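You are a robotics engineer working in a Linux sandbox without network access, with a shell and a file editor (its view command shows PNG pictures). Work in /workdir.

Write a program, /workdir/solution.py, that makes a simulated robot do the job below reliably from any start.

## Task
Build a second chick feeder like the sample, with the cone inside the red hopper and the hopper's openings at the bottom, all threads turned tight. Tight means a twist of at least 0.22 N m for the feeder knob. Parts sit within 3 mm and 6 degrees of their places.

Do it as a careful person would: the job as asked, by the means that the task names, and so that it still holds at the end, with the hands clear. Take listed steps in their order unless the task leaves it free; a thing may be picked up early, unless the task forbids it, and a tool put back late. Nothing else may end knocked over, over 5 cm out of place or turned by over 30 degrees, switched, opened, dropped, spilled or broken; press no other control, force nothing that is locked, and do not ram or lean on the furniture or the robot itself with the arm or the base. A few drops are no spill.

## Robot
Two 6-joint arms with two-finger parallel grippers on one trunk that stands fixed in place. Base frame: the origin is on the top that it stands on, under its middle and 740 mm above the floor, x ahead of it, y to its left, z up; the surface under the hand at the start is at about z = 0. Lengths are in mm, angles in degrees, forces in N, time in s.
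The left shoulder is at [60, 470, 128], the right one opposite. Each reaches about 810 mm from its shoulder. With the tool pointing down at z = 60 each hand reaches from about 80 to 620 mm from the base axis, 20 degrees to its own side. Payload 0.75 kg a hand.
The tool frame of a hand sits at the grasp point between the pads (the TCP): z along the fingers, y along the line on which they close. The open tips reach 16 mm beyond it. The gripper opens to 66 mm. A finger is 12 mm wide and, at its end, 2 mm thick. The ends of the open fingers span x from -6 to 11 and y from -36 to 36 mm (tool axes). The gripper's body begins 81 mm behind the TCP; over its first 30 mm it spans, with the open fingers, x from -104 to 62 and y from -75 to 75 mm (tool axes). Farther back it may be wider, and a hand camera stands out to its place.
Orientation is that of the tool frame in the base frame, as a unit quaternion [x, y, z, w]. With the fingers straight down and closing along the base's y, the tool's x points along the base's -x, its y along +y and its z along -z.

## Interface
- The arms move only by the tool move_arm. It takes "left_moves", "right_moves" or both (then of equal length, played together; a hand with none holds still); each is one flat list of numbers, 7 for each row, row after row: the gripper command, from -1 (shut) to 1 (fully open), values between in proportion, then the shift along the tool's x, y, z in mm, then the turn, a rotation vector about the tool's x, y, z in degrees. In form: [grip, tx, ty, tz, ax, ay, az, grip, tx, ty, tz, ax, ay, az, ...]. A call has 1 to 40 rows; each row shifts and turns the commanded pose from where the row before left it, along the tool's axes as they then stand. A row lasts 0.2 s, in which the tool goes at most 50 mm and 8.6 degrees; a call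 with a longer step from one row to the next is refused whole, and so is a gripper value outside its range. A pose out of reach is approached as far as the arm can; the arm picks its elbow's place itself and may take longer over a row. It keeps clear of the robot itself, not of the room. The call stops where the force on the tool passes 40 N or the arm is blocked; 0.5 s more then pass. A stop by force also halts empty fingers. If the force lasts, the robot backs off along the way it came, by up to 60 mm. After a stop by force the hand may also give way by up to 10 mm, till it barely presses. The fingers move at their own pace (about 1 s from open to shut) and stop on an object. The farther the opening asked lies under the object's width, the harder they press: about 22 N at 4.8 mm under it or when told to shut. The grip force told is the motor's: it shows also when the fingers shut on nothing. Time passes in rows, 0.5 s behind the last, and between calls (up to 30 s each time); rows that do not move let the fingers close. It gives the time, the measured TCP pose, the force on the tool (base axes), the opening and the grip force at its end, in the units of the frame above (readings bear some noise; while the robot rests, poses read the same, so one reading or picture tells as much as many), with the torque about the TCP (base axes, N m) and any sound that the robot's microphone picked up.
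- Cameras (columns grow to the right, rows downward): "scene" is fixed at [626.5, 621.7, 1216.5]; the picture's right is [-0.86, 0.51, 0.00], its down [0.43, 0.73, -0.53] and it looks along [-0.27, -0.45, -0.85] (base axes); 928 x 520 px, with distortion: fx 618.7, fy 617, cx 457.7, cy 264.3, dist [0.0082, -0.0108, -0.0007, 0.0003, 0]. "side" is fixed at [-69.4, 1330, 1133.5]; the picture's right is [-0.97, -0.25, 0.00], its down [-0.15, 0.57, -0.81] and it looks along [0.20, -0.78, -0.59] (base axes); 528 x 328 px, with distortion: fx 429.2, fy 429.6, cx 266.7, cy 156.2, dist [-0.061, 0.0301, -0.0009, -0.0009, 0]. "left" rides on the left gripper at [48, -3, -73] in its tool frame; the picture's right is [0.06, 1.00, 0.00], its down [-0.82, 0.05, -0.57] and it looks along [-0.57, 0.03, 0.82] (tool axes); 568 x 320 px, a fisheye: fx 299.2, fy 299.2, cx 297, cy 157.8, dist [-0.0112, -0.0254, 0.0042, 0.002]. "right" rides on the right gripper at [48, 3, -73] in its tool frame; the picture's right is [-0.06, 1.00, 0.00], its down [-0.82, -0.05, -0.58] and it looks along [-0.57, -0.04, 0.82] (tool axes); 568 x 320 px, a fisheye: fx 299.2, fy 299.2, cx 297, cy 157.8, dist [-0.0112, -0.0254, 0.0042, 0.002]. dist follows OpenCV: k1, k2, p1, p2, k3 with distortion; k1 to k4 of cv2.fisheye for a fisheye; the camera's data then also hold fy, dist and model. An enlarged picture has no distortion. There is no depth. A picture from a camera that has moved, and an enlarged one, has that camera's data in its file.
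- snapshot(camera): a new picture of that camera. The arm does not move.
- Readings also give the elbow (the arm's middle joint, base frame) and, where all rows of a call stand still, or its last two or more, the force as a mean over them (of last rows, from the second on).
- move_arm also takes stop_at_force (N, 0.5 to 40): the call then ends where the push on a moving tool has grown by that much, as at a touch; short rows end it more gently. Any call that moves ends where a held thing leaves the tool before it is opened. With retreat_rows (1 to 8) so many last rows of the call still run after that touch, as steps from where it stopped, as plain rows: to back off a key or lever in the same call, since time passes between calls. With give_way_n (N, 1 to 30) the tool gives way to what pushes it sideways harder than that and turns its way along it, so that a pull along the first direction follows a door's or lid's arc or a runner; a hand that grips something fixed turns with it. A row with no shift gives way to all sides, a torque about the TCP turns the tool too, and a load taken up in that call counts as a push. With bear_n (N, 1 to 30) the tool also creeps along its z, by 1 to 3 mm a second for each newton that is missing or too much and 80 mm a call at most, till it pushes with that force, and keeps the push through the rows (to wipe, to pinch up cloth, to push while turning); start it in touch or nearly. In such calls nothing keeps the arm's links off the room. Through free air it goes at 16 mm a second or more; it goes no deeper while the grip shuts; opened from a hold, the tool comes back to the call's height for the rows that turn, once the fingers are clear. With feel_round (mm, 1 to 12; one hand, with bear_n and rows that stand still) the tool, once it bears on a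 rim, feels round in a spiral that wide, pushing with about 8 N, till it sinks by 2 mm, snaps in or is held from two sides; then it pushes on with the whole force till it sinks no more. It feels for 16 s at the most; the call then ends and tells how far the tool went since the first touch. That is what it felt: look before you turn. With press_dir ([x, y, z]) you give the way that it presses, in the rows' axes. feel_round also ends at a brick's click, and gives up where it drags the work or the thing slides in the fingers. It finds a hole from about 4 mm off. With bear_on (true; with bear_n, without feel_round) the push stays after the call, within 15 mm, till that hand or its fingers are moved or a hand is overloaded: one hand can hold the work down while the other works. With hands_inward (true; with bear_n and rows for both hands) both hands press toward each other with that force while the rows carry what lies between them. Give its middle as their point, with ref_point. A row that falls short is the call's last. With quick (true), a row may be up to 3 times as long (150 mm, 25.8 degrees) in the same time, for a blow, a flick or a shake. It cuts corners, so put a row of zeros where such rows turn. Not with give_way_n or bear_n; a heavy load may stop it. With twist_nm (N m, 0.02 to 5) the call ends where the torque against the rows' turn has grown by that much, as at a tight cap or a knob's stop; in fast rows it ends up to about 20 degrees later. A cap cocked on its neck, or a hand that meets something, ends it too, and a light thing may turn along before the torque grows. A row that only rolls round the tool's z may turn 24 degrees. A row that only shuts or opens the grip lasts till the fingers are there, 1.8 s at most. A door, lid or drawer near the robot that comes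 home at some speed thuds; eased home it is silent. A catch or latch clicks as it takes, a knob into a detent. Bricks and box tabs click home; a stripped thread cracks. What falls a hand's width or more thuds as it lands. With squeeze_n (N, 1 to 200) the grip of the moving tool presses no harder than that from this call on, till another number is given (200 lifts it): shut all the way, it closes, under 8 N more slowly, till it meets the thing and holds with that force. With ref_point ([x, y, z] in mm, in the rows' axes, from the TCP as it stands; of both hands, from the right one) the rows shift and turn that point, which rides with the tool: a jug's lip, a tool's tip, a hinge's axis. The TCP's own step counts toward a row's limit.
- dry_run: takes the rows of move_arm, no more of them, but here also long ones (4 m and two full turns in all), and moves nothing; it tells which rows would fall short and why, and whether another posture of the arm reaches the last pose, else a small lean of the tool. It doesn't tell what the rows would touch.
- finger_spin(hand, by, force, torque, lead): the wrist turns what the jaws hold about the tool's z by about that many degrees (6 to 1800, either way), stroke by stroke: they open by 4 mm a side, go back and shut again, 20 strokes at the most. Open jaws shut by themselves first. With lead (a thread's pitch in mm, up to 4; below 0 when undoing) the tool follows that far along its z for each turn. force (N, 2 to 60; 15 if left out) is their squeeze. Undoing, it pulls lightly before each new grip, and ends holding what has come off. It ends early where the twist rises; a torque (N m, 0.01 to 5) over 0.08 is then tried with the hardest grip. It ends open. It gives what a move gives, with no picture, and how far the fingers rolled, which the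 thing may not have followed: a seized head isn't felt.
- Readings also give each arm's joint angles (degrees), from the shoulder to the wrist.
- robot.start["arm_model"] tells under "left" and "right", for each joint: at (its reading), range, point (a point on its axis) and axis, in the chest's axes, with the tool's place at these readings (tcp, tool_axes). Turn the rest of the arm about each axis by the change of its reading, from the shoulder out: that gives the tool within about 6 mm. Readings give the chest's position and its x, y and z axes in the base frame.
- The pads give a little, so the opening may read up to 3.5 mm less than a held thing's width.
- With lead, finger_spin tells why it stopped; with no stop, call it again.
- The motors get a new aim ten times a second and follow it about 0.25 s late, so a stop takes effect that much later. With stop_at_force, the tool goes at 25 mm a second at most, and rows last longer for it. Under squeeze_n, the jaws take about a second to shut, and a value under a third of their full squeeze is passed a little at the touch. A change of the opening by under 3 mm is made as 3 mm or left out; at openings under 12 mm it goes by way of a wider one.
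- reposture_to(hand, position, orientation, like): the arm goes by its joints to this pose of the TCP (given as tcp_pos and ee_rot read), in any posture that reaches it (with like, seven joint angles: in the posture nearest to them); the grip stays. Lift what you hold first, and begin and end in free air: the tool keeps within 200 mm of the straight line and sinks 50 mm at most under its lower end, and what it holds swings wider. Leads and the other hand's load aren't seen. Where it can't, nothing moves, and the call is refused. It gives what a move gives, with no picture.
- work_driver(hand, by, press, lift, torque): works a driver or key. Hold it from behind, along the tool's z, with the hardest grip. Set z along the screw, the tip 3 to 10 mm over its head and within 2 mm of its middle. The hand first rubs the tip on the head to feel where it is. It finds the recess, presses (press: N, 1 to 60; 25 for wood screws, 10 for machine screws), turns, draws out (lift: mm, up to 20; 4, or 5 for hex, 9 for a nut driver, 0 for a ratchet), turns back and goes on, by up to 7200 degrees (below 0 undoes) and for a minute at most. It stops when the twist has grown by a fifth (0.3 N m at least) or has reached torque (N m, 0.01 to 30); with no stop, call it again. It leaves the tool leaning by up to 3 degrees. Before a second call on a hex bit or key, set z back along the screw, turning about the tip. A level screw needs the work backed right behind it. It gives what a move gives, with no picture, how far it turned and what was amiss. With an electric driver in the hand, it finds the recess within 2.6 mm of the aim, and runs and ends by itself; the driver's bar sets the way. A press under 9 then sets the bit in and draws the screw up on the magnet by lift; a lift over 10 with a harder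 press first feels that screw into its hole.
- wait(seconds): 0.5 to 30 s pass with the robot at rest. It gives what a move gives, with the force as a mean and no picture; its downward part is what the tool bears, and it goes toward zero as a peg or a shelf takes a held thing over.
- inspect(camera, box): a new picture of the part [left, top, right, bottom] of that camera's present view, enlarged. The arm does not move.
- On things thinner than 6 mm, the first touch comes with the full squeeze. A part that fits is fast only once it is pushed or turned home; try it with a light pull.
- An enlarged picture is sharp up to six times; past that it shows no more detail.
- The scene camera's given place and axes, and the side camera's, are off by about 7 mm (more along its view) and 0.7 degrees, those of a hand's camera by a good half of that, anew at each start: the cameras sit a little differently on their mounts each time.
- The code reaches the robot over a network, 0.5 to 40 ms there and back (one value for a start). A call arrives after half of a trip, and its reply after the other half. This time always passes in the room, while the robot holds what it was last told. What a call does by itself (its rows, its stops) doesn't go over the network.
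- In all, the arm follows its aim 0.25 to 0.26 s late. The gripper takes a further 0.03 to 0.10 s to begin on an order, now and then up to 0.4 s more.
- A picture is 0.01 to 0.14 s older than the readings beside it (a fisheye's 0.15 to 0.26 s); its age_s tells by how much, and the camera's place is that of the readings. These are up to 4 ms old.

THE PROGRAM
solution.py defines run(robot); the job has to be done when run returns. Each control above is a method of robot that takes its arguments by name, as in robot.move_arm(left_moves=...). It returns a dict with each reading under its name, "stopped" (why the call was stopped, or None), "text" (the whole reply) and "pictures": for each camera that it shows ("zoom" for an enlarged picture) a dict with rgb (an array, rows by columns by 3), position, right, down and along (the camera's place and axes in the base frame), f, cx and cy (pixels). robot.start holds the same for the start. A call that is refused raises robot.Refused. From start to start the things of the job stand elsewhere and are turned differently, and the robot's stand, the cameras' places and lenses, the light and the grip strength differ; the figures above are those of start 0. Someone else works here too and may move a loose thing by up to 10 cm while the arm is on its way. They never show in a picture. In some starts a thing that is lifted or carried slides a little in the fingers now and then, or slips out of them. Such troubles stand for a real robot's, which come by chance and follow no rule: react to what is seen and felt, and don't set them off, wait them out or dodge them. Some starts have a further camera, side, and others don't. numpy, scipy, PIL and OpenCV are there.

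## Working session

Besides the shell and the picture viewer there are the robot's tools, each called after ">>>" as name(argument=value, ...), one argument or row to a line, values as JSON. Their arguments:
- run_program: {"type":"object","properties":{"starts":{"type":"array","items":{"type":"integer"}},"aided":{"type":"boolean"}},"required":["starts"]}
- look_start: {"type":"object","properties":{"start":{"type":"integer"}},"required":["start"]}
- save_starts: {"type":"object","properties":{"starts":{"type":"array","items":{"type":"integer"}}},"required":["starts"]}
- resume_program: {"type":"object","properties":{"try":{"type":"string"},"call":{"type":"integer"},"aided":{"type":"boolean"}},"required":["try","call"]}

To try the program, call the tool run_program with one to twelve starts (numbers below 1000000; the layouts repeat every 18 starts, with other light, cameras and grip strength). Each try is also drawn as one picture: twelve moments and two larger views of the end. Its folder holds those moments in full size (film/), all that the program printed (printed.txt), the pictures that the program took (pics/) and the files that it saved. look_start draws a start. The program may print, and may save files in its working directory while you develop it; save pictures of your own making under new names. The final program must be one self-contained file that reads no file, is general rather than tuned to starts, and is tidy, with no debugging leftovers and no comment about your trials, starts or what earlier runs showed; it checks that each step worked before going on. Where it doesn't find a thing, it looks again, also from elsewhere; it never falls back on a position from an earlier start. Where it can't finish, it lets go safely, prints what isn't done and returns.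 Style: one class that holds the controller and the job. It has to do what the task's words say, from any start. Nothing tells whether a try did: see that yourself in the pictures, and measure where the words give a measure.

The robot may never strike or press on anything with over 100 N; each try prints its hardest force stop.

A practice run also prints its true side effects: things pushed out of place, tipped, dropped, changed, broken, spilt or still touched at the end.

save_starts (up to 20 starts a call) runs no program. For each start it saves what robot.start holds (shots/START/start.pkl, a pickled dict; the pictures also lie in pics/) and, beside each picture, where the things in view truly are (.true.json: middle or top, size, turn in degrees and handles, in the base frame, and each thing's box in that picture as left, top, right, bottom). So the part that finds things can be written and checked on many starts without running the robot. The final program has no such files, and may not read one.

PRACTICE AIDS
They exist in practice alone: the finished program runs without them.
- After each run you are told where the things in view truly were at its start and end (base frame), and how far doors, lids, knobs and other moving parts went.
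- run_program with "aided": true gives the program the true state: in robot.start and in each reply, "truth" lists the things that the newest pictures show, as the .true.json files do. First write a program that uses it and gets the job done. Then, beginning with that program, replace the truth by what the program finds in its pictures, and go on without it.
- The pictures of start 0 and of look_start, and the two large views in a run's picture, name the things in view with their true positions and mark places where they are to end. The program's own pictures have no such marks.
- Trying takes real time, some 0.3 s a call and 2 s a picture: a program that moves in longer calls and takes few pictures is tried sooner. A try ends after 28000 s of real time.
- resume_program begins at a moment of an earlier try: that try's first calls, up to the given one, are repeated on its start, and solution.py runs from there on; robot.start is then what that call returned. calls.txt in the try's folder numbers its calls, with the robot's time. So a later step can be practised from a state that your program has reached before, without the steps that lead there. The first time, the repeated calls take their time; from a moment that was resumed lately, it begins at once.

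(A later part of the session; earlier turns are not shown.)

```bash
cd /workdir && cat src/z_job.py; cat dev/tail.py; cat dev/m3.py; cat dev/x11.py; cat dev/ed.py; cat dev/build.py
```

```text
    # ---- making room and bringing things within reach

    def worker(self):
        return self.nearest_first(self.things["dish"][:3, 3])[0]

    def free_spots(self, radius, without):
        """Spots on the table where something that wide has room, with how much room it has."""
        spots = box_points((120, -480, 0), (440, 480, 0), 10)[::2, :2]
        x, y, size = np.array(self.obstacles(HANDS[0], without)).T[:3]
        return spots, (np.hypot(spots[:, :1] - x, spots[:, 1:] - y) - size).min(1) - radius

    def awkwardness(self, spot):
        """How far a dish at this spot lies beyond the arms' easy reach."""
        away = {hand: self.distance(hand, spot) for hand in HANDS}
        limits = [3 * (min(away.values()) - 495), 190 - length(spot)]
        for name, limit, needed in (("rack", 510, self.slots), ("ring", 600, True)):
            if needed and name in self.things:
                limits.append(away[self.nearest_first(self.things[name][:3, 3])[0]] - limit)
        return np.maximum(limits, 0).sum()

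    def place_dish(self):
        """Carries the dish, just off the table, to where the arms can work on it, if it isn't there."""
        dish = self.things["dish"]
        here = dish[:2, 3]
        if self.awkwardness(here) < 45:
            return
        spots, room = self.free_spots(85, dish)
        columns = self.obstacles(HANDS[0], dish)
        costs = [self.awkwardness(spot) + 0.05 * length(spot - here) + max(0, 35 - gap) for spot, gap in zip(spots, room)]
        wanted = min(clearance(np.array([[*here, 10]]), columns) - 1, 85 + 10)
        for index in np.argsort(costs):
            spot = spots[index]
            if costs[index] > self.awkwardness(here) - 15:
                return
            if room[index] < 10 or clearance(np.linspace((*here, 10), (*spot, 10), 30), columns) < wanted:
                continue
            for grip in self.grips("dish"):
                for hand in HANDS:
                    start = self.pick_heading(hand, "dish", dish, grip)
                    if start.room < 6:
                        continue
                    heading = start.heading + self.bearing(hand, spot) - self.bearing(hand, here)
                    steps = [grip, grip @ frame(position=(0, 0, -self.way_in("dish")))]
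                    if self.best_heading(hand, (*spot, 0), steps, [heading], 40, columns).room >= 6:
                        self.pick(hand, "dish", dish, grip, toward(start.heading), lift=6)
                        self.put_down(hand, upright(*spot, 0, heading))
                        self.calibrate(hand, 4, new_spot=True)
                        self.calibrate(OTHER[hand], 4)
                        return

    def restage(self, name):
        """Stands a part that no hand can both take and fit where one can."""
        pose = self.things[name]
        spots, room = self.free_spots(SOLIDS[name].radius, pose)
        costs = [max(0, self.distance(self.worker(), spot) - 470) + 0.1 * length(spot - pose[:2, 3]) + 2 * max(0, 55 - gap)
                 for spot, gap in zip(spots, room)]
        tilts = GRIPS[name].tilts if name == "ring" else (0, 15, 30, 45)
        takes = [(hand, grip, self.pick_heading(hand, name, pose, grip))
                 for grip in self.grips(name, tilts) for hand in HANDS]
        for index in np.argsort(costs)[:120:4]:
            place = upright(*spots[index])
            if room[index] < 15 or length(place[:2, 3] - pose[:2, 3]) < 30:
                continue
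            for hand, grip, take in takes:
                leave = take.room > 3 and self.pick_heading(hand, name, place, grip, without=pose)
                if leave and leave.room > 10:
                    self.pick(hand, name, pose, grip, toward(take.heading))
                    return self.put_down(hand, place @ upright(yaw=leave.heading))
        raise Setback(f"the {name} is out of reach")

    # ---- fitting a part

    def seat_headings(self, hand, name, twist):
        """The ring only goes on where its holes meet the bars; other parts go on at any heading."""
        if name != "ring":
            return None
        dish = self.things["dish"]
        bearing = self.bearing(hand, dish[:3, 3])
        return bearing + wrap(yaw_of(dish) - twist + SOCKET_STEP * np.arange(7) - bearing)

    def next_seat(self, name):
        """Where on the dish the part belongs; bars fill the holes from the far side on."""
        if name != "bar":
            return upright(z=SEAT[name])
        taken = [place[:2, 3] for part, place in self.fitted if part == "bar"]
        free = [socket for socket in SOCKETS if all(length(socket - other) > 1 for other in taken)]
        hand = self.nearest_first(self.things["rack"][:3, 3])[0]
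        socket = max(free, key=lambda socket: self.distance(hand, carry(self.things["dish"], (*socket, 0))))
        return upright(*socket, SEAT[name])

    def plan(self, name, seat):
        """The best hand, grip and part to fit at the seat, or None."""
        poses = [self.things[name]] if name in self.things else [self.slot_pose(slot) for slot in self.slots]
        best = None
        for rank, grip in enumerate(self.grips(name)):
            for hand in HANDS:
                pose = min(poses, key=lambda pose: self.distance(hand, pose[:3, 3]))
                take = self.pick_heading(hand, name, pose, grip)
                if take.room < (0 if self.is_over(name, pose, seat) else 3):
                    continue
                twist = yaw_of(pose) - take.heading
                for short in (0, 10, 20, 30, 40) if name == "cone" else (0,):
                    fit_in = self.seat_heading(hand, name, seat, grip, self.seat_headings(hand, name, twist), short)
                    merit = take.merit + fit_in.merit - rank / len(GRIPS[name].asides) * 2.5 - short / 5
                    if fit_in.room > (-2 if name == "ring" else 3) and (best is None or merit > best.merit):
                        best = SimpleNamespace(merit=merit, hand=hand, pose=pose, grip=grip, short=short,
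                                               heading=take.heading)
        return best

    def is_over(self, name, pose, seat):
        """Whether the part has found its way in, to whatever depth."""
        return length(pose[:2, 3] - seat[:2, 3]) < max(8, SOLIDS[name].profile[0, 0]) and lean_of(pose) < 20

    def fetch(self, name, seat):
        """Gets the part into a hand that can fit it, and tells which hand that is."""
        if name in self.things and lean_of(self.things[name]) > 20:
            hand = self.pick_fallen(name, seat)
            if name == "bar":
                return hand
            self.put_aside(hand)
        plan = self.plan(name, seat)
        if plan is None and name != "bar" and not self.is_over(name, self.things[name], seat):
            self.restage(name)
            plan = self.plan(name, seat)
        if plan is None:
            self.things.pop(name, None)
            raise Setback(f"no hand can fit the {name}")
        lift = 32
        if self.is_over(name, plan.pose, seat):
            lift = 0 if name == "knob" else max(ENTRY[name] + 24 - plan.pose[2, 3], 12)
        self.pick(plan.hand, name, plan.pose, plan.grip, toward(plan.heading), lift, plan.short)
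        return plan.hand

    def watch(self, hand):
        """Has the other hand's camera measure the dish and the held part against each other."""
        held, observer = self.arms[hand].held, OTHER[hand]
        dish = self.measure(observer, "dish", self.things["dish"])
        guess = self.tool(hand) @ held.pose
        part = dish and self.measure(observer, held.name, guess, 8, (6, 6, 6, 4, 4, 4), own=guess)
        if not part:
            return False
        self.things["dish"], held.pose = dish.pose, invert(self.tool(hand)) @ part.pose
        return True

    def mate(self, hand, local):
        """Sets the held part onto its seat."""
        held = self.arms[hand].held
        name, seat = held.name, self.things["dish"] @ local
        choice = self.seat_heading(hand, name, seat, held.grip, self.seat_headings(hand, name, held.twist), held.short)
        if choice.room < -2:
            self.put_aside(hand)
            raise Setback(f"the {hand} hand can't reach the seat of the {name}")
        turn = choice.heading + held.twist - yaw_of(seat)

        def over(height, aside=0):
            seat = self.things["dish"] @ local
            place = upright(*seat[:2, 3], seat[2, 3] + height - local[2, 3], yaw_of(seat) + turn)
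            return place @ frame(position=(0, aside, 0)) @ invert(held.pose)

        self.make_way(hand, seat[:3, 3])
        if name == "bar":
            self.travel(hand, over(ENTRY[name] + 22))
        else:
            asides = [0] if name == "ring" else np.array([1, -1]) * (SOLIDS[name].radius + 28)
            self.travel(hand, max((over(ROD_TOP + 20, aside) for aside in asides),
                                  key=lambda pose: self.joints_for(hand, pose)[2]))
        for attempt in range(5):
            self.check_hold(hand)
            if name == "ring" or attempt > (name != "bar") or (name == "bar" and lean_of(held.grip) < 142):
                if not (self.face(OTHER[hand], seat[:3, 3], 300, alone=False) and self.watch(hand)):
                    self.locate(hand, "dish", self.things["dish"])
            elif name == "bar" or not attempt:
                self.locate(hand, "dish", self.things["dish"])
            if name != "bar" and not attempt:
                self.glide(hand, over(ROD_TOP + 22), 8)
            if name in ("ring", "tube"):
                self.glide(hand, over(ENTRY[name] + 26), 6)
            self.glide(hand, over(ENTRY[name] + 13), 4)
            if name == "ring":
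                self.watch(hand)
            self.advance(hand, over(ENTRY[name] + 1), held.pose[:3, 3])
            if self.advance(hand, over(ENTRY[name] - 6), held.pose[:3, 3], slack=0.5, push=7) < 2:
                gap = self.seat(hand, over(local[2, 3] + held.short))
                held.seated = name != "bar" or gap > -2.2 or attempt > 1  # a bar that goes too deep has swung aside
                if held.seated:
                    return
            self.glide(hand, over(ENTRY[name] + 24), 4)
        raise Setback(f"the {name} doesn't find its way in")

    def seat(self, hand, goal):
        """Lowers a part that has found its way in, rocking it where it catches. Returns the gap that is left."""
        arm, held = self.arms[hand], self.arms[hand].held
        foot, held.seated = held.pose[:3, 3], True
        if held.name == "knob":
            return self.advance(hand, goal, foot, slack=1, push=5)
        for rocking in (0, 3, 4, 5):
            if rocking:
                for angle in np.array([1, -2, 2, -2, 1]) * rocking * (0.4 if held.name == "ring" else 1):
                    self.roll(hand, arm.aim[5] + angle)
            gap = (carry(self.tool(hand), foot) - carry(goal, foot))[2]
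            if gap > 1.5 and self.push(hand) < 16:
                gap = self.advance(hand, goal, foot, 10, slack=1.2, beyond=0 if held.short else 1.5, push=6)
            if gap < 1.5:
                break
        return gap

    def is_seated(self, hand, name, local):
        """Whether the hand's camera shows the part on its seat."""
        seat = self.things["dish"] @ local
        play = 6 if name == "knob" else 1.5  # the dish may shift while the knob is turned
        found = self.measure(hand, name, seat, 5 + play, (play, play, 8, 2, 2, 2), own=seat)
        return bool(found) and found.score > 0.62 and -5 < found.pose[2, 3] - seat[2, 3] < 3

    # ---- the knob

    def regrip(self, hand, angle, deepest=4.5):
        """Lets the knob go, rolls to the angle and takes it again where it now stands."""
        arm = self.arms[hand]
        knob = self.tool(hand) @ arm.held.pose
        self.follow(hand, [self.joints(hand)], touching=True)
        self.set_opening(hand, GRIPS["knob"].opening)
        self.roll(hand, angle)
        found = self.measure(hand, "knob", knob, 8, (6, 6, 6, 0.6, 0.6, 1), own=self.tool(hand) @ arm.held.pose)
        if found:
            knob = upright(*found.pose[:3, 3], yaw_of(self.tool(hand)) + 180)
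            self.things["dish"][:2, 3] = knob[:2, 3]
            goal = knob @ arm.held.grip
            miss = goal[:3, 3] - self.tool(hand)[:3, 3]
            if length(miss[:2]) > 3 or miss[2] > deepest:
                for height in (20, 9):
                    self.glide(hand, moved(goal, (0, 0, height)), 4)
            self.advance(hand, goal, (0, 0, PINCH))
        self.set_opening(hand, 0)
        arm.held.pose = invert(self.tool(hand)) @ knob

    def twist_home(self, hand):
        """Turns the seated knob in small steps, bearing on it to keep the dish still. Returns the twist."""
        arm, widths = self.arms[hand], {}
        self.regrip(hand, -60, deepest=2)
        lowest = (self.tool(hand) @ arm.held.pose @ arm.held.grip)[2, 3] - 7
        for angle in (-49, -38, -27, None):
            widths[arm.aim[5]] = self.width(hand)
            self.set_opening(hand, 42)
            self.roll(hand, min(widths, key=widths.get) - 6 if angle is None else angle)
            self.set_opening(hand, 0)
        twists = [0.0, 0.0]
        while len(twists) < 25 and min(twists[-2:]) < FULL_TWIST and self.tool(hand)[2, 3] > lowest:
            for _ in range(5):
                if self.push(hand) < 9 and self.tool(hand)[2, 3] > lowest:
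                    self.shift_aim(hand, 1.3 * DOWN)
            self.roll(hand, arm.aim[5] + 3)
            twists.append(self.reading[hand + "_moment"][2])
            if self.width(hand) > min(widths.values()) + 1.3 and len(twists) > 6:
                break
        self.roll(hand, arm.aim[5] - 3)
        return np.sort(twists)[-2]

    def tighten(self, hand):
        """Runs the knob down its thread, stroke by stroke, and turns it tight."""
        self.park(OTHER[hand])
        wanted = FULL_TWIST
        for _ in range(18):
            if not self.roll(hand, 150, twist_nm=SEATED_TWIST) or self.reading[hand + "_moment"][2] > 0.14:
                if self.twist_home(hand) >= wanted:
                    return
                wanted = max(wanted - 0.025, LEAST_TWIST)
            self.regrip(hand, -150)
        raise Setback("the knob doesn't come tight")

    # ---- finding a part again

    def is_missing(self, name):
        spare_bars = len(self.slots) >= ORDER[len(self.fitted):].count("bar")
        return name not in self.things and not (name == "bar" and spare_bars)

    def look_at_seat(self, name, local):
        """Whether the part is on its seat. If it is caught above it, notes where."""
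        seat = self.things["dish"] @ local
        for hand in self.nearest_first(seat[:3, 3]):
            if not self.face(hand, carry(seat, (0, 0, SOLIDS[name].height / 2)), 240, tilts=(20, 40, 0)):
                continue
            seat = self.locate(hand, "dish", self.things["dish"]) @ local
            if name != "knob" and self.is_seated(hand, name, local):
< truncated lines 284-306 >
...) < 130 and self.look_at_seat(name, local):
            return True
        if name == "bar" and self.is_missing(name) and length((last - self.things["rack"][:3, 3])[:2]) < 140:
            self.look_at_rack()
        if not self.is_missing(name):
            return False
        for hand in self.tour(last):
            view = self.look(hand)
            fallen, standing = self.find_fallen(hand, view, name), self.find_standing(hand, view, name)
            if fallen or standing:
                better = standing if standing and (not fallen or standing.score > fallen.score - 0.08) else fallen
                self.things[name] = better.pose
                return False
        raise Setback(f"the {name} can't be found")

    # ---- the whole job

    def survey(self):
        """Calibrates both arms on the dish and finds all the things on the table."""
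        for hand in HANDS:
            self.bend_elbow(hand)
        self.require("dish")
        for hand in self.nearest_first(self.things["dish"][:3, 3]):
            self.calibrate(hand, 8)
        self.search(["sample", "ring", "rack", "tube", "lid", "cone", "knob"])
        self.require("rack")
        self.surveyed = True

    def release(self):
        """Frees a hand whose part has left it or is on the dish already."""
        for hand, arm in self.arms.items():
            if arm.held and (arm.held.seated or arm.held.name == "dish" or not self.is_holding(hand)):
                self.let_go(hand, arm.held.name)

    def install(self, name, local):
        """One go at fitting a part, from wherever it is: on the table, in a hand or lost."""
        self.release()
        hand = next((hand for hand in HANDS if self.arms[hand].held), None)
        dish_has_moved = "dish" not in self.things
        self.require("dish")
        if hand is None:
            if name == "cone" or (dish_has_moved and name not in ("lid", "knob")):
                self.place_dish()
            if self.is_missing(name) and self.find(name, local):
                return
            hand = self.fetch(name, self.things["dish"] @ local)
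        if not self.arms[hand].held.seated:
            self.mate(hand, local)
        if name == "knob":
            self.tighten(hand)
        self.let_go(hand, name)
        if not self.is_seated(hand, name, local):
            raise Setback(f"the {name} isn't seen on its seat")

    def withdraw(self, hand):
        """Puts down what the hand still holds and draws it back."""
        self.release()
        if self.arms[hand].held:
            self.put_aside(hand)
        self.park(hand)

    def persist(self, step, *arguments):
        """Goes at a step till it works; False if it doesn't."""
        setbacks = []
        while len(setbacks) < PATIENCE and all(setbacks.count(kind) < 4 for kind in setbacks):
            try:
                step(*arguments)
                return True
            except (Setback, self.robot.Refused) as setback:
                setbacks.append(str(setback))
                print(f"Setback: {setback}.")
        return False

    def build(self):
        going = self.surveyed or self.persist(self.survey)
        while going and len(self.fitted) < len(ORDER):
            name = ORDER[len(self.fitted)]
            local = self.next_seat(name)
            going = self.persist(self.install, name, local)
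            if going:
                self.fitted.append((name, local))
        for hand in HANDS:
            self.persist(self.withdraw, hand)
        left = ORDER[len(self.fitted):]
        print(f"Not done. Still to fit: {', '.join(left)}." if left else "The feeder is built and its knob is tight.")


def run(robot):
    FeederBuilder(robot).build()

# ===== development only
import pickle, time, traceback, base64, sys
np.set_printoptions(suppress=True, precision=2, linewidth=220)
LOG = open('log.txt', 'w')
T0 = time.time()
def log(*a):
    print(*[round(float(x), 2) if isinstance(x, (float, np.floating)) else x for x in a], file=LOG, flush=True)
def P(T): return f"{T[:3,3].round(1)} yaw {yaw_of(T):.1f} lean {lean_of(T):.1f}"
_fit = best_fit; NPIC = [0]; LAST = [None]
QUIET = [0]
def best_fit(view, model, guesses, *options):
    r = _fit(view, model, guesses, *options); guess = guesses[0]
    if QUIET[0]: return r
    name = '+'.join(sorted({n for n, _ in model.pieces})) or 'fingers'
    im = np.clip(view.image * 255, 0, 255).astype(np.uint8); im[view.blind > 0] = im[view.blind > 0] * 0.75 + (0, 0, 30)
    pts, px, ways = trace(view, r.pose, *visible_edges(view, model, r.pose))
    for p in px: cv2.circle(im, (int(p[0] * 16), int(p[1] * 16)), 14, (0, 255, 0), -1, cv2.LINE_AA, 4)
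    NPIC[0] += 1; cv2.putText(im, f'{NPIC[0]} {name} {r.score:.2f}', (4, 22), 0, 0.7, (0, 255, 255), 2)
    cv2.imwrite(f'fit{NPIC[0]:03d}.jpg', im[..., ::-1], [cv2.IMWRITE_JPEG_QUALITY, 88])
    log(f'   fit{NPIC[0]}', name, f'{r.score:.2f} n{len(px)}', P(r.pose), 'd', (carry(r.pose, model.middle) - carry(guess, model.middle)).round(1))
    return r
_notches = notches
def notches(view, pose):
    r = _notches(view, pose); log('   notches', r, P(pose)); return r
_anyhow = spot_anyhow
def spot_anyhow(view, name, places, ok):
    QUIET[0] = 1; t = time.process_time(); r = _anyhow(view, name, places, ok); QUIET[0] = 0
    im = np.clip(view.image * 255, 0, 255).astype(np.uint8)
    NPIC[0] += 1; pickle.dump(({**view.__dict__, 'image': im.copy(), 'slopes': {}, 'tints': {}}, name, places), open(f'view{NPIC[0]:03d}.pkl', 'wb'))
    for k, f in list(enumerate(r[:4]))[::-1]:
        for p in trace(view, f, *visible_edges(view, part_model(name), f, 3))[1]: cv2.circle(im, (int(p[0]), int(p[1])), 0, [(0, 255, 0), (255, 255, 0), (255, 0, 0), (255, 0, 255)][k], -1)
    cv2.putText(im, f'{NPIC[0]} {name} ', (4, 22), 0, 0.7, (0, 255, 255), 2)
    cv2.imwrite(f'fit{NPIC[0]:03d}.jpg', im[..., ::-1], [cv2.IMWRITE_JPEG_QUALITY, 92])
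    log(f'   anyhow{NPIC[0]}', name, f'{time.process_time() - t:.0f}s', *[f'{carry(f, part_model(name).middle).round(0)}' for f in r[:4]])
    return r
class Spy:
    def __init__(s, robot): s.r = robot; s.n = 0; s.start = robot.start; s.Refused = robot.Refused; s.truth = robot.start.get('truth', [])
    def __getattr__(s, k):
        def call(**a):
            s.n += 1; o = getattr(s.r, k)(**a)
            if o.get('truth'): s.truth = o['truth']
            if o.get('stopped'): log('   STOPPED', k, o['stopped'])
            for line in o['text'].split('\n'):
                if any(w in line.lower() for w in ('sound', 'heard', 'click', 'thud', 'crack', 'short')): log('   TEXT', s.n, line[:200])
            if k in ('finger_spin',): log('   SPIN', a, [l for l in o['text'].split('\n') if not l.startswith(('left_', 'right_', 'chest', 'truth'))][:6])
            return o
        return call
def traced(cls, name):
    f = getattr(cls, name)
    def g(self, *a, **k):
        show = lambda x: (x[:3,3].round(0) if isinstance(x, np.ndarray) and x.shape == (4, 4) else x if isinstance(x, (str, int, float, list)) and len(str(x)) < 80 else '')
        log(f'[{self.robot.n} t{self.reading["clock"]:.0f}]', name, *[show(x) for x in a])
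        if name in SAVE: save(self, name)
        try: r = f(self, *a, **k)
        except (Setback, RuntimeError) as e: log('   RAISED', name, e); raise
        if name in ('advance', 'pick', 'seat', 'regrip'): state(self, a[0], f'-> {r if r is None else round(r,1)}')
        elif name == 'plan' and r: log('   ->', r.hand, 'tilt', 180 - lean_of(r.grip), 'aside', r.grip[1, 3], 'short', r.short, 'merit', r.merit, 'head', r.heading)
        elif name in ('find_fallen', 'find_standing') and r: log('   ->', name, round(r.score, 2), P(r.pose))
        elif isinstance(r, (bool, np.bool_, float)) and not (r is True or r is np.True_): log('   ->', name, r)
        return r
    setattr(cls, name, g)
def state(b, h, tag=''):
    a = b.arms[h]; log('   ', tag, 'tool', b.tool(h)[:3, 3].round(1), 'F', np.array(b.reading[h + '_ft_force']), 'w', b.width(h), *(['part', P(b.tool(h) @ a.held.pose)] if a.held else []))
def save(self, tag):
    state = {k: v for k, v in self.__dict__.items() if k not in ('robot', 'reading')}
    state['lenses'] = {c: {**l, 'rgb': l['rgb'].shape} for c, l in self.lenses.items()}
    pickle.dump(state, open(f'state_{self.robot.n + CALL0}.pkl', 'wb'))
SAVE = ('install', 'tighten', 'mate', 'find', 'pick_fallen')
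for n in TRACE:
    if hasattr(FeederBuilder, n): traced(FeederBuilder, n)
def report(b):
    for h, a in b.arms.items(): log(h, 'offsets', a.offsets, 'mount', (a.mount[:3, 3] - a.given_mount[:3, 3]))
    for n, T in b.things.items(): log(n, P(T))
def run(robot):
    spy = Spy(robot)
    if STATE:
        b = FeederBuilder.__new__(FeederBuilder); b.__dict__.update(pickle.loads(base64.b64decode(STATE))); b.robot = spy
        b.lenses = {c: {**l, 'rgb': np.zeros(l['rgb'], np.uint8)} for c, l in b.lenses.items()}
        b.__dict__.setdefault('surveyed', True); b.__dict__.setdefault('last_places', {}); b.slots = [list(map(int, s)) for s in b.slots]
        b.reading = robot.start if 'left_tcp_pos' in robot.start else robot.wait(seconds=0.5)
        for a in b.arms.values():
            if a.seen_mount is a.given_mount: a.seen_mount = a.given_mount.copy()
    else: b = FeederBuilder(spy)
    try: experiment(b)
    except Exception:
        log(traceback.format_exc()); print(traceback.format_exc()[-400:])
    report(b); save(b, 'end'); log('calls', spy.n, 'cpu', time.process_time(), 'wall', time.time() - T0)
from m2 import *
SOLIDS['knob']=solid([(0,0),(12,0),(17,7),(17,22),(12,29),(0,29)],[1,2,3,4],'brown')
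def marks(view,name,pose,radius,z,mm):
    angles=np.radians(np.arange(0,360,4)); around=np.c_[np.cos(angles),np.sin(angles),0*angles]
    points=radius*around+(0,0,z)
    seen=~screened(SOLIDS[name].profile,points,carry(invert(pose),view.camera[:3,3]),2.2)
    _,pixels,ways=trace(view,pose,points[seen],np.cross((0,0,1),around)[seen])
    if len(pixels)<3: return 0,0
    s=edges_across(view,pixels,ways,int(mm*view.focal/depth_in(view,pose[:3,3]))+2)[2].max(1)
    return len(s)/90,s.mean()
P={'knob':[(4.3,0,0.6),(4.3,0,1)],'lid':[(23.5,0,1),(24,0,0.6),(24,0,1)],'tube':[(27,17.5,1),(27,17.5,2)]}
for name in ('knob','lid','tube'):
    print(name)
    for r in R:
        if r[2]!=name or r[4]<0.7: continue
        view=V(r[6]); f=fit(view,part_model(name),r[5]@upright(z=2*(name=='knob')),ANYHOW,3); pose=f.pose
        if name=='tube' and lean_of(pose)<20 and r[1]%3: continue
        if name=='knob' and lean_of(pose)<20 and r[1]%4: continue
        if name=='lid' and r[0]==54 and r[1]>58: continue
        fl=pose@end_over_end(name)
        print(f'{r[0]}:{r[1]:3d} {f.score:.2f} lean{lean_of(pose):4.0f}',' || '.join(' | '.join('%.2f:%.2f'%marks(view,name,p,*a) for p in (pose,fl)) for a in P[name]))
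TRACE=('search','calibrate','plan','pick','pick_fallen','lay_handy','put_aside','restage','put_down','advance','find','look_at_seat','find_fallen')
for n in ('examine',): pass
TRUE={'cone':'spreader cone','tube':'hopper tube','lid':'hopper lid','knob':'feeder knob','ring':'guard ring'}
def truth(b,name):
    b.robot.snapshot(camera='scene')
    t=[t for t in b.robot.truth if t['name']==TRUE[name]]
    return (t[0]['centre'],'tilt',t[0]['tilt']) if t else None
def drop(b,name,lean,rng):
    pose=b.things[name]
    for tilt in (45,35,20):
        grip=b.grips(name,(tilt,))[0]
        hand,take=max(((h,b.pick_heading(h,name,pose,grip)) for h in HANDS),key=lambda e:e[1].merit)
        if take.room>3: break
    else: return False
    b.pick(hand,name,pose,grip,toward(take.heading))
    held=b.arms[hand].held; spots,room=b.free_spots(50,None); mid=part_model(name).middle
    cost=[abs(b.distance(hand,s)-430)/3+max(0,45-g)*2+rng.uniform(0,25) for s,g in zip(spots,room)]
    for i in np.argsort(cost)[:200:5]:
        for yaw in rng.permutation(b.headings(hand,spots[i])):
            part=frame(euler('ZY',[yaw,lean]))@frame(position=-mid); low=carry(part,solid_points(name))[:,2].min()
            goal=moved(part,(*spots[i],35-low))@invert(held.pose)
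            if b.reaches(hand,goal,4) and carry(goal,HAND_BODY)[:,2].min()>15 and clearance(carry(goal,b.hull(hand)),b.obstacles(hand))>20:
                b.make_way(hand,goal[:3,3]); b.travel(hand,goal); log('   DROP',name,P(b.tool(hand)@held.pose))
                b.set_opening(hand,min(GRIPS[name].width+12,66)); b.robot.wait(seconds=2); b.release(); b.let_go(hand,name) if b.arms[hand].held else None
                return True
    b.put_aside(hand); return False
def recover(b,name):
    b.release(); local=b.next_seat(name)
    hand=next((h for h in HANDS if b.arms[h].held),None)
    if hand is None:
        if b.is_missing(name): b.find(name,local)
        hand=b.fetch(name,b.things['dish']@local)
    b.put_aside(hand)
def experiment(b):
    t=FeederBuilder.tour
    def tour(self,near=None):
        for n,h in enumerate(t(self,near)):
            if near is not None and n>=8: raise RuntimeError('lost')
            yield h
    FeederBuilder.tour=tour
    rng=np.random.default_rng(int(b.robot.start['left_tcp_pos'][0]*10))
    b.persist(b.survey); b.persist(b.place_dish)
    for name,lean in (('knob',rng.uniform(60,110)),('lid',rng.uniform(100,112)),('tube',rng.uniform(35,80)),('cone',rng.uniform(60,110)),('knob',rng.uniform(95,112))):
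        if name not in b.things or lean_of(b.things[name])>5: continue
        log('=== TEST',name,lean)
        try:
            if not drop(b,name,lean,rng): log('no drop'); continue
        except Setback as e: log('drop failed',e); b.release(); continue
        t0=truth(b,name); log('TRUTH',t0)
        try: ok=b.persist(recover,b,name)
        except RuntimeError: ok='lost'
        t1=truth(b,name); log('RESULT',ok,t1); print(name,t0,'->',ok,t1)
        if ok is not True:
            for h in HANDS: b.persist(b.withdraw,h)
import os; os.chdir('/workdir')
def sub(f,a,b):
    f='src/'+[x for x in os.listdir('src') if x.startswith(f)][0]
    s=open(f).read(); assert s.count(a)==1,(f,s.count(a),a); open(f,'w').write(s.replace(a,b))
def cut(f,start,end,new):
    f='src/'+[x for x in os.listdir('src') if x.startswith(f)][0]
    s=open(f).read(); assert s.count(start)==1,(s.count(start),start); a=s.index(start); b=s.index(end,a+1) if end else len(s); open(f,'w').write(s[:a]+new+s[b:])
"""usage: build.py final | build.py EXPERIMENT.py [state.pkl]"""
import sys,glob,base64,re
src=''.join(open(f).read() for f in sorted(glob.glob('/workdir/src/*.py')))
open('/workdir/dev/lib.py','w').write(src)
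if sys.argv[1]=='final': out=src
else:
    state=base64.b64encode(open(sys.argv[2],'rb').read()).decode() if len(sys.argv)>2 else ''
    call0=int(re.findall(r'state_(\d+)',sys.argv[2])[0]) if state else 0
    out=src+f'\nSTATE={state!r}\nCALL0={call0}\n'+open('/workdir/dev/trace.py').read()+open('/workdir/dev/'+sys.argv[1]).read()+open('/workdir/dev/tail.py').read()
compile(out,'solution.py','exec'); open('/workdir/solution.py','w').write(out)
```

```bash
cd /workdir && sed -n 100,170p src/b_vision.py; echo -------; sed -n 14,36p src/d_look.py; echo ------; sed -n 276,312p src/z_job.py
```

```text
    x, y, z = points.T[..., None]
    dx, dy, dz = ray.T[..., None]
    low, high = profile[:-1], profile[1:]
    flat = np.abs(high[:, 1] - low[:, 1]) < 1e-6
    reach = (low[flat, 1] - z) / np.where(np.abs(dz) < 1e-9, 1e-9, dz)
    radius = np.hypot(x + reach * dx, y + reach * dy)
    inner, outer = np.sort([low[flat, 0], high[flat, 0]], axis=0)
    hidden = ((reach > margin) & (reach < span) & (radius >= inner) & (radius < outer)).any(1)
    low, rise = low[~flat], (high - low)[~flat]
    slope = rise[:, 0] / rise[:, 1]
    level = low[:, 0] + slope * (z - low[:, 1])
    a = dx * dx + dy * dy - (slope * dz)**2
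    b = x * dx + y * dy - level * slope * dz
    square = b * b - a * (x * x + y * y - level**2)
    for sign in (1, -1):
        reach = (-b + sign * np.sqrt(np.maximum(square, 0))) / np.where(np.abs(a) < 1e-9, 1e-9, a)
        share = (z + reach * dz - low[:, 1]) / rise[:, 1]
        hidden |= ((square > 1e-3) & (reach > margin) & (reach < span) & (share >= 0) & (share <= 1)).any(1)
    return hidden


def outline(part, eye, step):
    """Points and tangents on the rims and side contours of a part, as seen from the eye."""
    beneath = [i for i, (radius, z) in enumerate(part.profile[:-1]) if radius and not z and eye[2] < 0]
    circles = [(0, 0, *part.profile[i, ::-1]) for i in sorted({*part.rims, *beneath})]
    circles += [(x, y, *part.sockets) for x, y in SOCKETS] if part.sockets else []
    points, tangents = [], []
    for x, y, z, radius in circles:
        count = int(np.clip(2 * np.pi * radius / step, 8, 160))
        angle = (np.arange(count) + 0.37) * 2 * np.pi / count
        points.append(np.c_[x + radius * np.cos(angle), y + radius * np.sin(angle), z + 0 * angle])
        tangents.append(np.c_[-np.sin(angle), np.cos(angle), 0 * angle])
    for low, rise in zip(part.profile[:-1], np.diff(part.profile, axis=0)):
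        if rise[1] < 2.4:
            continue
        cosine = (low[0] + rise[0] * (eye[2] - low[1]) / rise[1]) / max(length(eye[:2]), 1e-6)
        if abs(cosine) > 0.98:
            continue
        count = int(np.clip(length(rise) / step, 1, 40))
        radius, z = (low + rise * (np.arange(count)[:, None] + 0.5) / count).T
        for angle in np.arctan2(eye[1], eye[0]) + np.arccos(cosine) * np.array([1, -1]):
            points.append(np.c_[radius * np.cos(angle), radius * np.sin(angle), z])
            along = np.array([rise[0] * np.cos(angle), rise[0] * np.sin(angle), rise[1]])
            tangents.append(np.tile(along / length(rise), (count, 1)))
    return np.vstack(points), np.vstack(tangents)


def edge_points(model, eye, step, screens=()):
    """Points and tangents on the model's edges that the eye can see, in the model's frame."""
    points, tangents = [], []
    for name, pose in model.pieces:
        if SOLIDS[name].rims:
            on_part, along = outline(SOLIDS[name], carry(invert(pose), eye), step)
            points.append(carry(pose, on_part))
            tangents.append(along @ pose[:3, :3].T)
    for start, end in np.array(model.lines, float):
        count = int(length(end - start) / step) + 1
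        points.append(start + (end - start) * (np.arange(count)[:, None] + 0.5) / count)
        tangents.append(np.tile((end - start) / length(end - start), (count, 1)))
    points, tangents = np.vstack(points), np.vstack(tangents)
    for name, pose in model.pieces + list(screens):
        back = invert(pose)
        seen = ~screened(SOLIDS[name].profile, carry(back, points), carry(back, eye))
        points, tangents = points[seen], tangents[seen]
    return points, tangents


def visible_edges(view, model, pose, spacing=7):
    back = invert(pose)
    step = spacing * depth_in(view, carry(pose, model.middle)) / view.focal
    screens = [(name, back @ place) for name, place in view.screens]
-------
            corners = distort(lens, np.array([x, y]) / z + half * np.array([(-1, -1), (1, -1), (1, 1), (-1, 1)]))
            low = np.maximum(corners.min(0), 0).astype(int)
            high = np.minimum(corners.max(0), lens["rgb"].shape[1::-1]).astype(int)
            if (high - low).min() < 16:
                return None
            picture = self.robot.inspect(camera=camera, box=[*low.tolist(), *high.tolist()])["pictures"]["zoom"]
        eye, joints = camera_of(picture), None
        if camera in HANDS:
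            arm = self.arms[camera]
            joints = backward(arm.shoulder, eye @ invert(arm.given_mount))
            eye = self.tool_at(camera, joints) @ arm.mount
        view = view_of(picture, eye)
        view.joints = joints
        return view

    def look(self, camera, target=None, radius=0.0):
        """A new view in which the robot's own hands are masked."""
        view = self.take_view(camera, target, radius)
        for hand in HANDS if view else ():
            tool, fingers = self.tool(hand), finger_points(self.width(hand))
            if hand == camera:
                tool = view.camera @ invert(self.arms[hand].mount)
            for side in (fingers[fingers[:, 1] > 0], fingers[fingers[:, 1] < 0]):
------
    def look_at_seat(self, name, local):
        """Whether the part is on its seat. If it is caught above it, notes where."""
        seat = self.things["dish"] @ local
        for hand in self.nearest_first(seat[:3, 3]):
            if not self.face(hand, carry(seat, (0, 0, SOLIDS[name].height / 2)), 240, tilts=(20, 40, 0)):
                continue
            seat = self.locate(hand, "dish", self.things["dish"]) @ local
            if name != "knob" and self.is_seated(hand, name, local):
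                return True
            turns = (0, 17, 34) if name == "ring" else (0,)
            found = self.measure(hand, name, moved(seat, (0, 0, 6)), 20, (5, 5, 15, 6, 6, 10), turns, own=seat)
            lowest = seat[2, 3] + (-5 if name == "knob" else 2)
            if found and found.score > 0.7 and self.is_over(name, found.pose, seat) and found.pose[2, 3] > lowest:
                self.things[name] = found.pose
                break
        return False

    def look_at_rack(self):
        """Notes the bars that stand in slots which were thought empty."""
        for hand in self.nearest_first(self.things["rack"][:3, 3])[:1]:
            if self.face(hand, carry(self.things["rack"], (0, 0, 50)), 300):
                for slot in RACK_SLOTS.tolist():
                    pose = self.slot_pose(slot)
                    found = slot not in self.slots and self.measure(hand, "bar", pose, 4, (3, 3, 1.2, 1, 1, 1), own=pose)
                    if found and found.score > 0.7:
                        self.slots.append(slot)

    def find(self, name, local):
        """Looks for a part that is missing, nearest places first. True if it turns out to be on its seat."""
        last = self.last_places.get(name)
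        if last is not None and length((last - self.things["dish"][:3, 3])[:2]) < 130 and self.look_at_seat(name, local):
            return True
        if name == "bar" and self.is_missing(name) and length((last - self.things["rack"][:3, 3])[:2]) < 140:
            self.look_at_rack()
        if not self.is_missing(name):
            return False
        for hand in self.tour(last):
```

```bash
cd /workdir && ls runs | tail -8; cat dev/off.py; cat dev/m2.py | head -40; ls dev
```

```text
037_start52
037_start53
037_start66
037_start67
038_start54
038_start55
038_start56
038_start57
import sys,pickle; sys.path.insert(0,'/workdir/dev')
from lib import *
np.set_printoptions(suppress=True,precision=1,linewidth=200)
def load(p):
    b=FeederBuilder.__new__(FeederBuilder); b.__dict__.update(pickle.load(open(p,'rb')))
    b.reading={}
    for h,a in b.arms.items():
        T=forward(a.shoulder,a.aim-a.sag-a.sense*JOINT_PLAY)
        b.reading[h+'_tcp_pos']=T[:3,3]; b.reading[h+'_ee_rot']=Rotation.from_matrix(T[:3,:3]).as_quat(); b.reading[h+'_grip_width']=a.opening if not a.held else GRIPS[a.held.name].width-2
    return b
from off import *
import lib
R=pickle.load(open('marks.pkl','rb'))
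def V(d): return SimpleNamespace(image=d['image'].astype(np.float32)/255,camera=d['camera'],focal=d['focal'],centre=d['centre'],blind=np.zeros(d['image'].shape[:2],np.uint8),screens=[],slopes={},tints={})
if __name__=='__main__':
    K=[r for r in R if r[2]=='knob' and 40<lean_of(r[5])<140 and r[4]>0.8]; print(len(K))
    S=[r for r in R if r[2]=='knob' and lean_of(r[5])<5 and r[4]>0.8][::4]
    for rt,a,c in [(12,7,14.5),(12,7.5,14.5),(12,6.5,14.5),(12,7,15),(12,7,15.5),(12,7,14),(12.5,7,14.5),(11.5,7,14.5),(12,7,16),(12,6.5,15.5)]:
        SOLIDS['knob']=solid([(0,0),(rt,0),(17,a),(17,a+c),(rt,2*a+c),(0,2*a+c)],[1,2,3,4],'brown')
        out=[]
        for G in (K,S):
            fs=[fit(V(r[6]),part_model('knob'),r[5]@upright(z=2),ANYHOW,3) for r in G]; out.append(np.mean([f.score for f in fs]).round(3))
        print(rt,a,c,out,np.median([f.pose[2,3] for f in fs]).round(1))
L
build.py
d2.py
d3.py
d4.py
dims.py
e1.py
e2.py
e3.py
e4.py
e5.py
e6.py
e7.py
ed.py
f1.py
fits.py
h1.py
h2.py
k1.py
kin.py
lib.py
m1.py
m2.py
m3.py
marks.pkl
mini.py
mk9.py
mont.py
off.py
p1.py
p2.py
pk.py
s1.py
s2.py
src_028
src_037
stat.py
tail.py
trace.py
v1.py
v2.py
v3.py
v4.py
vis.py
x1.py
x10.py
x11.py
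x2.py
x3.py
x4.py
x5.py
x6.py
x7.py
x8.py
x9.py
```

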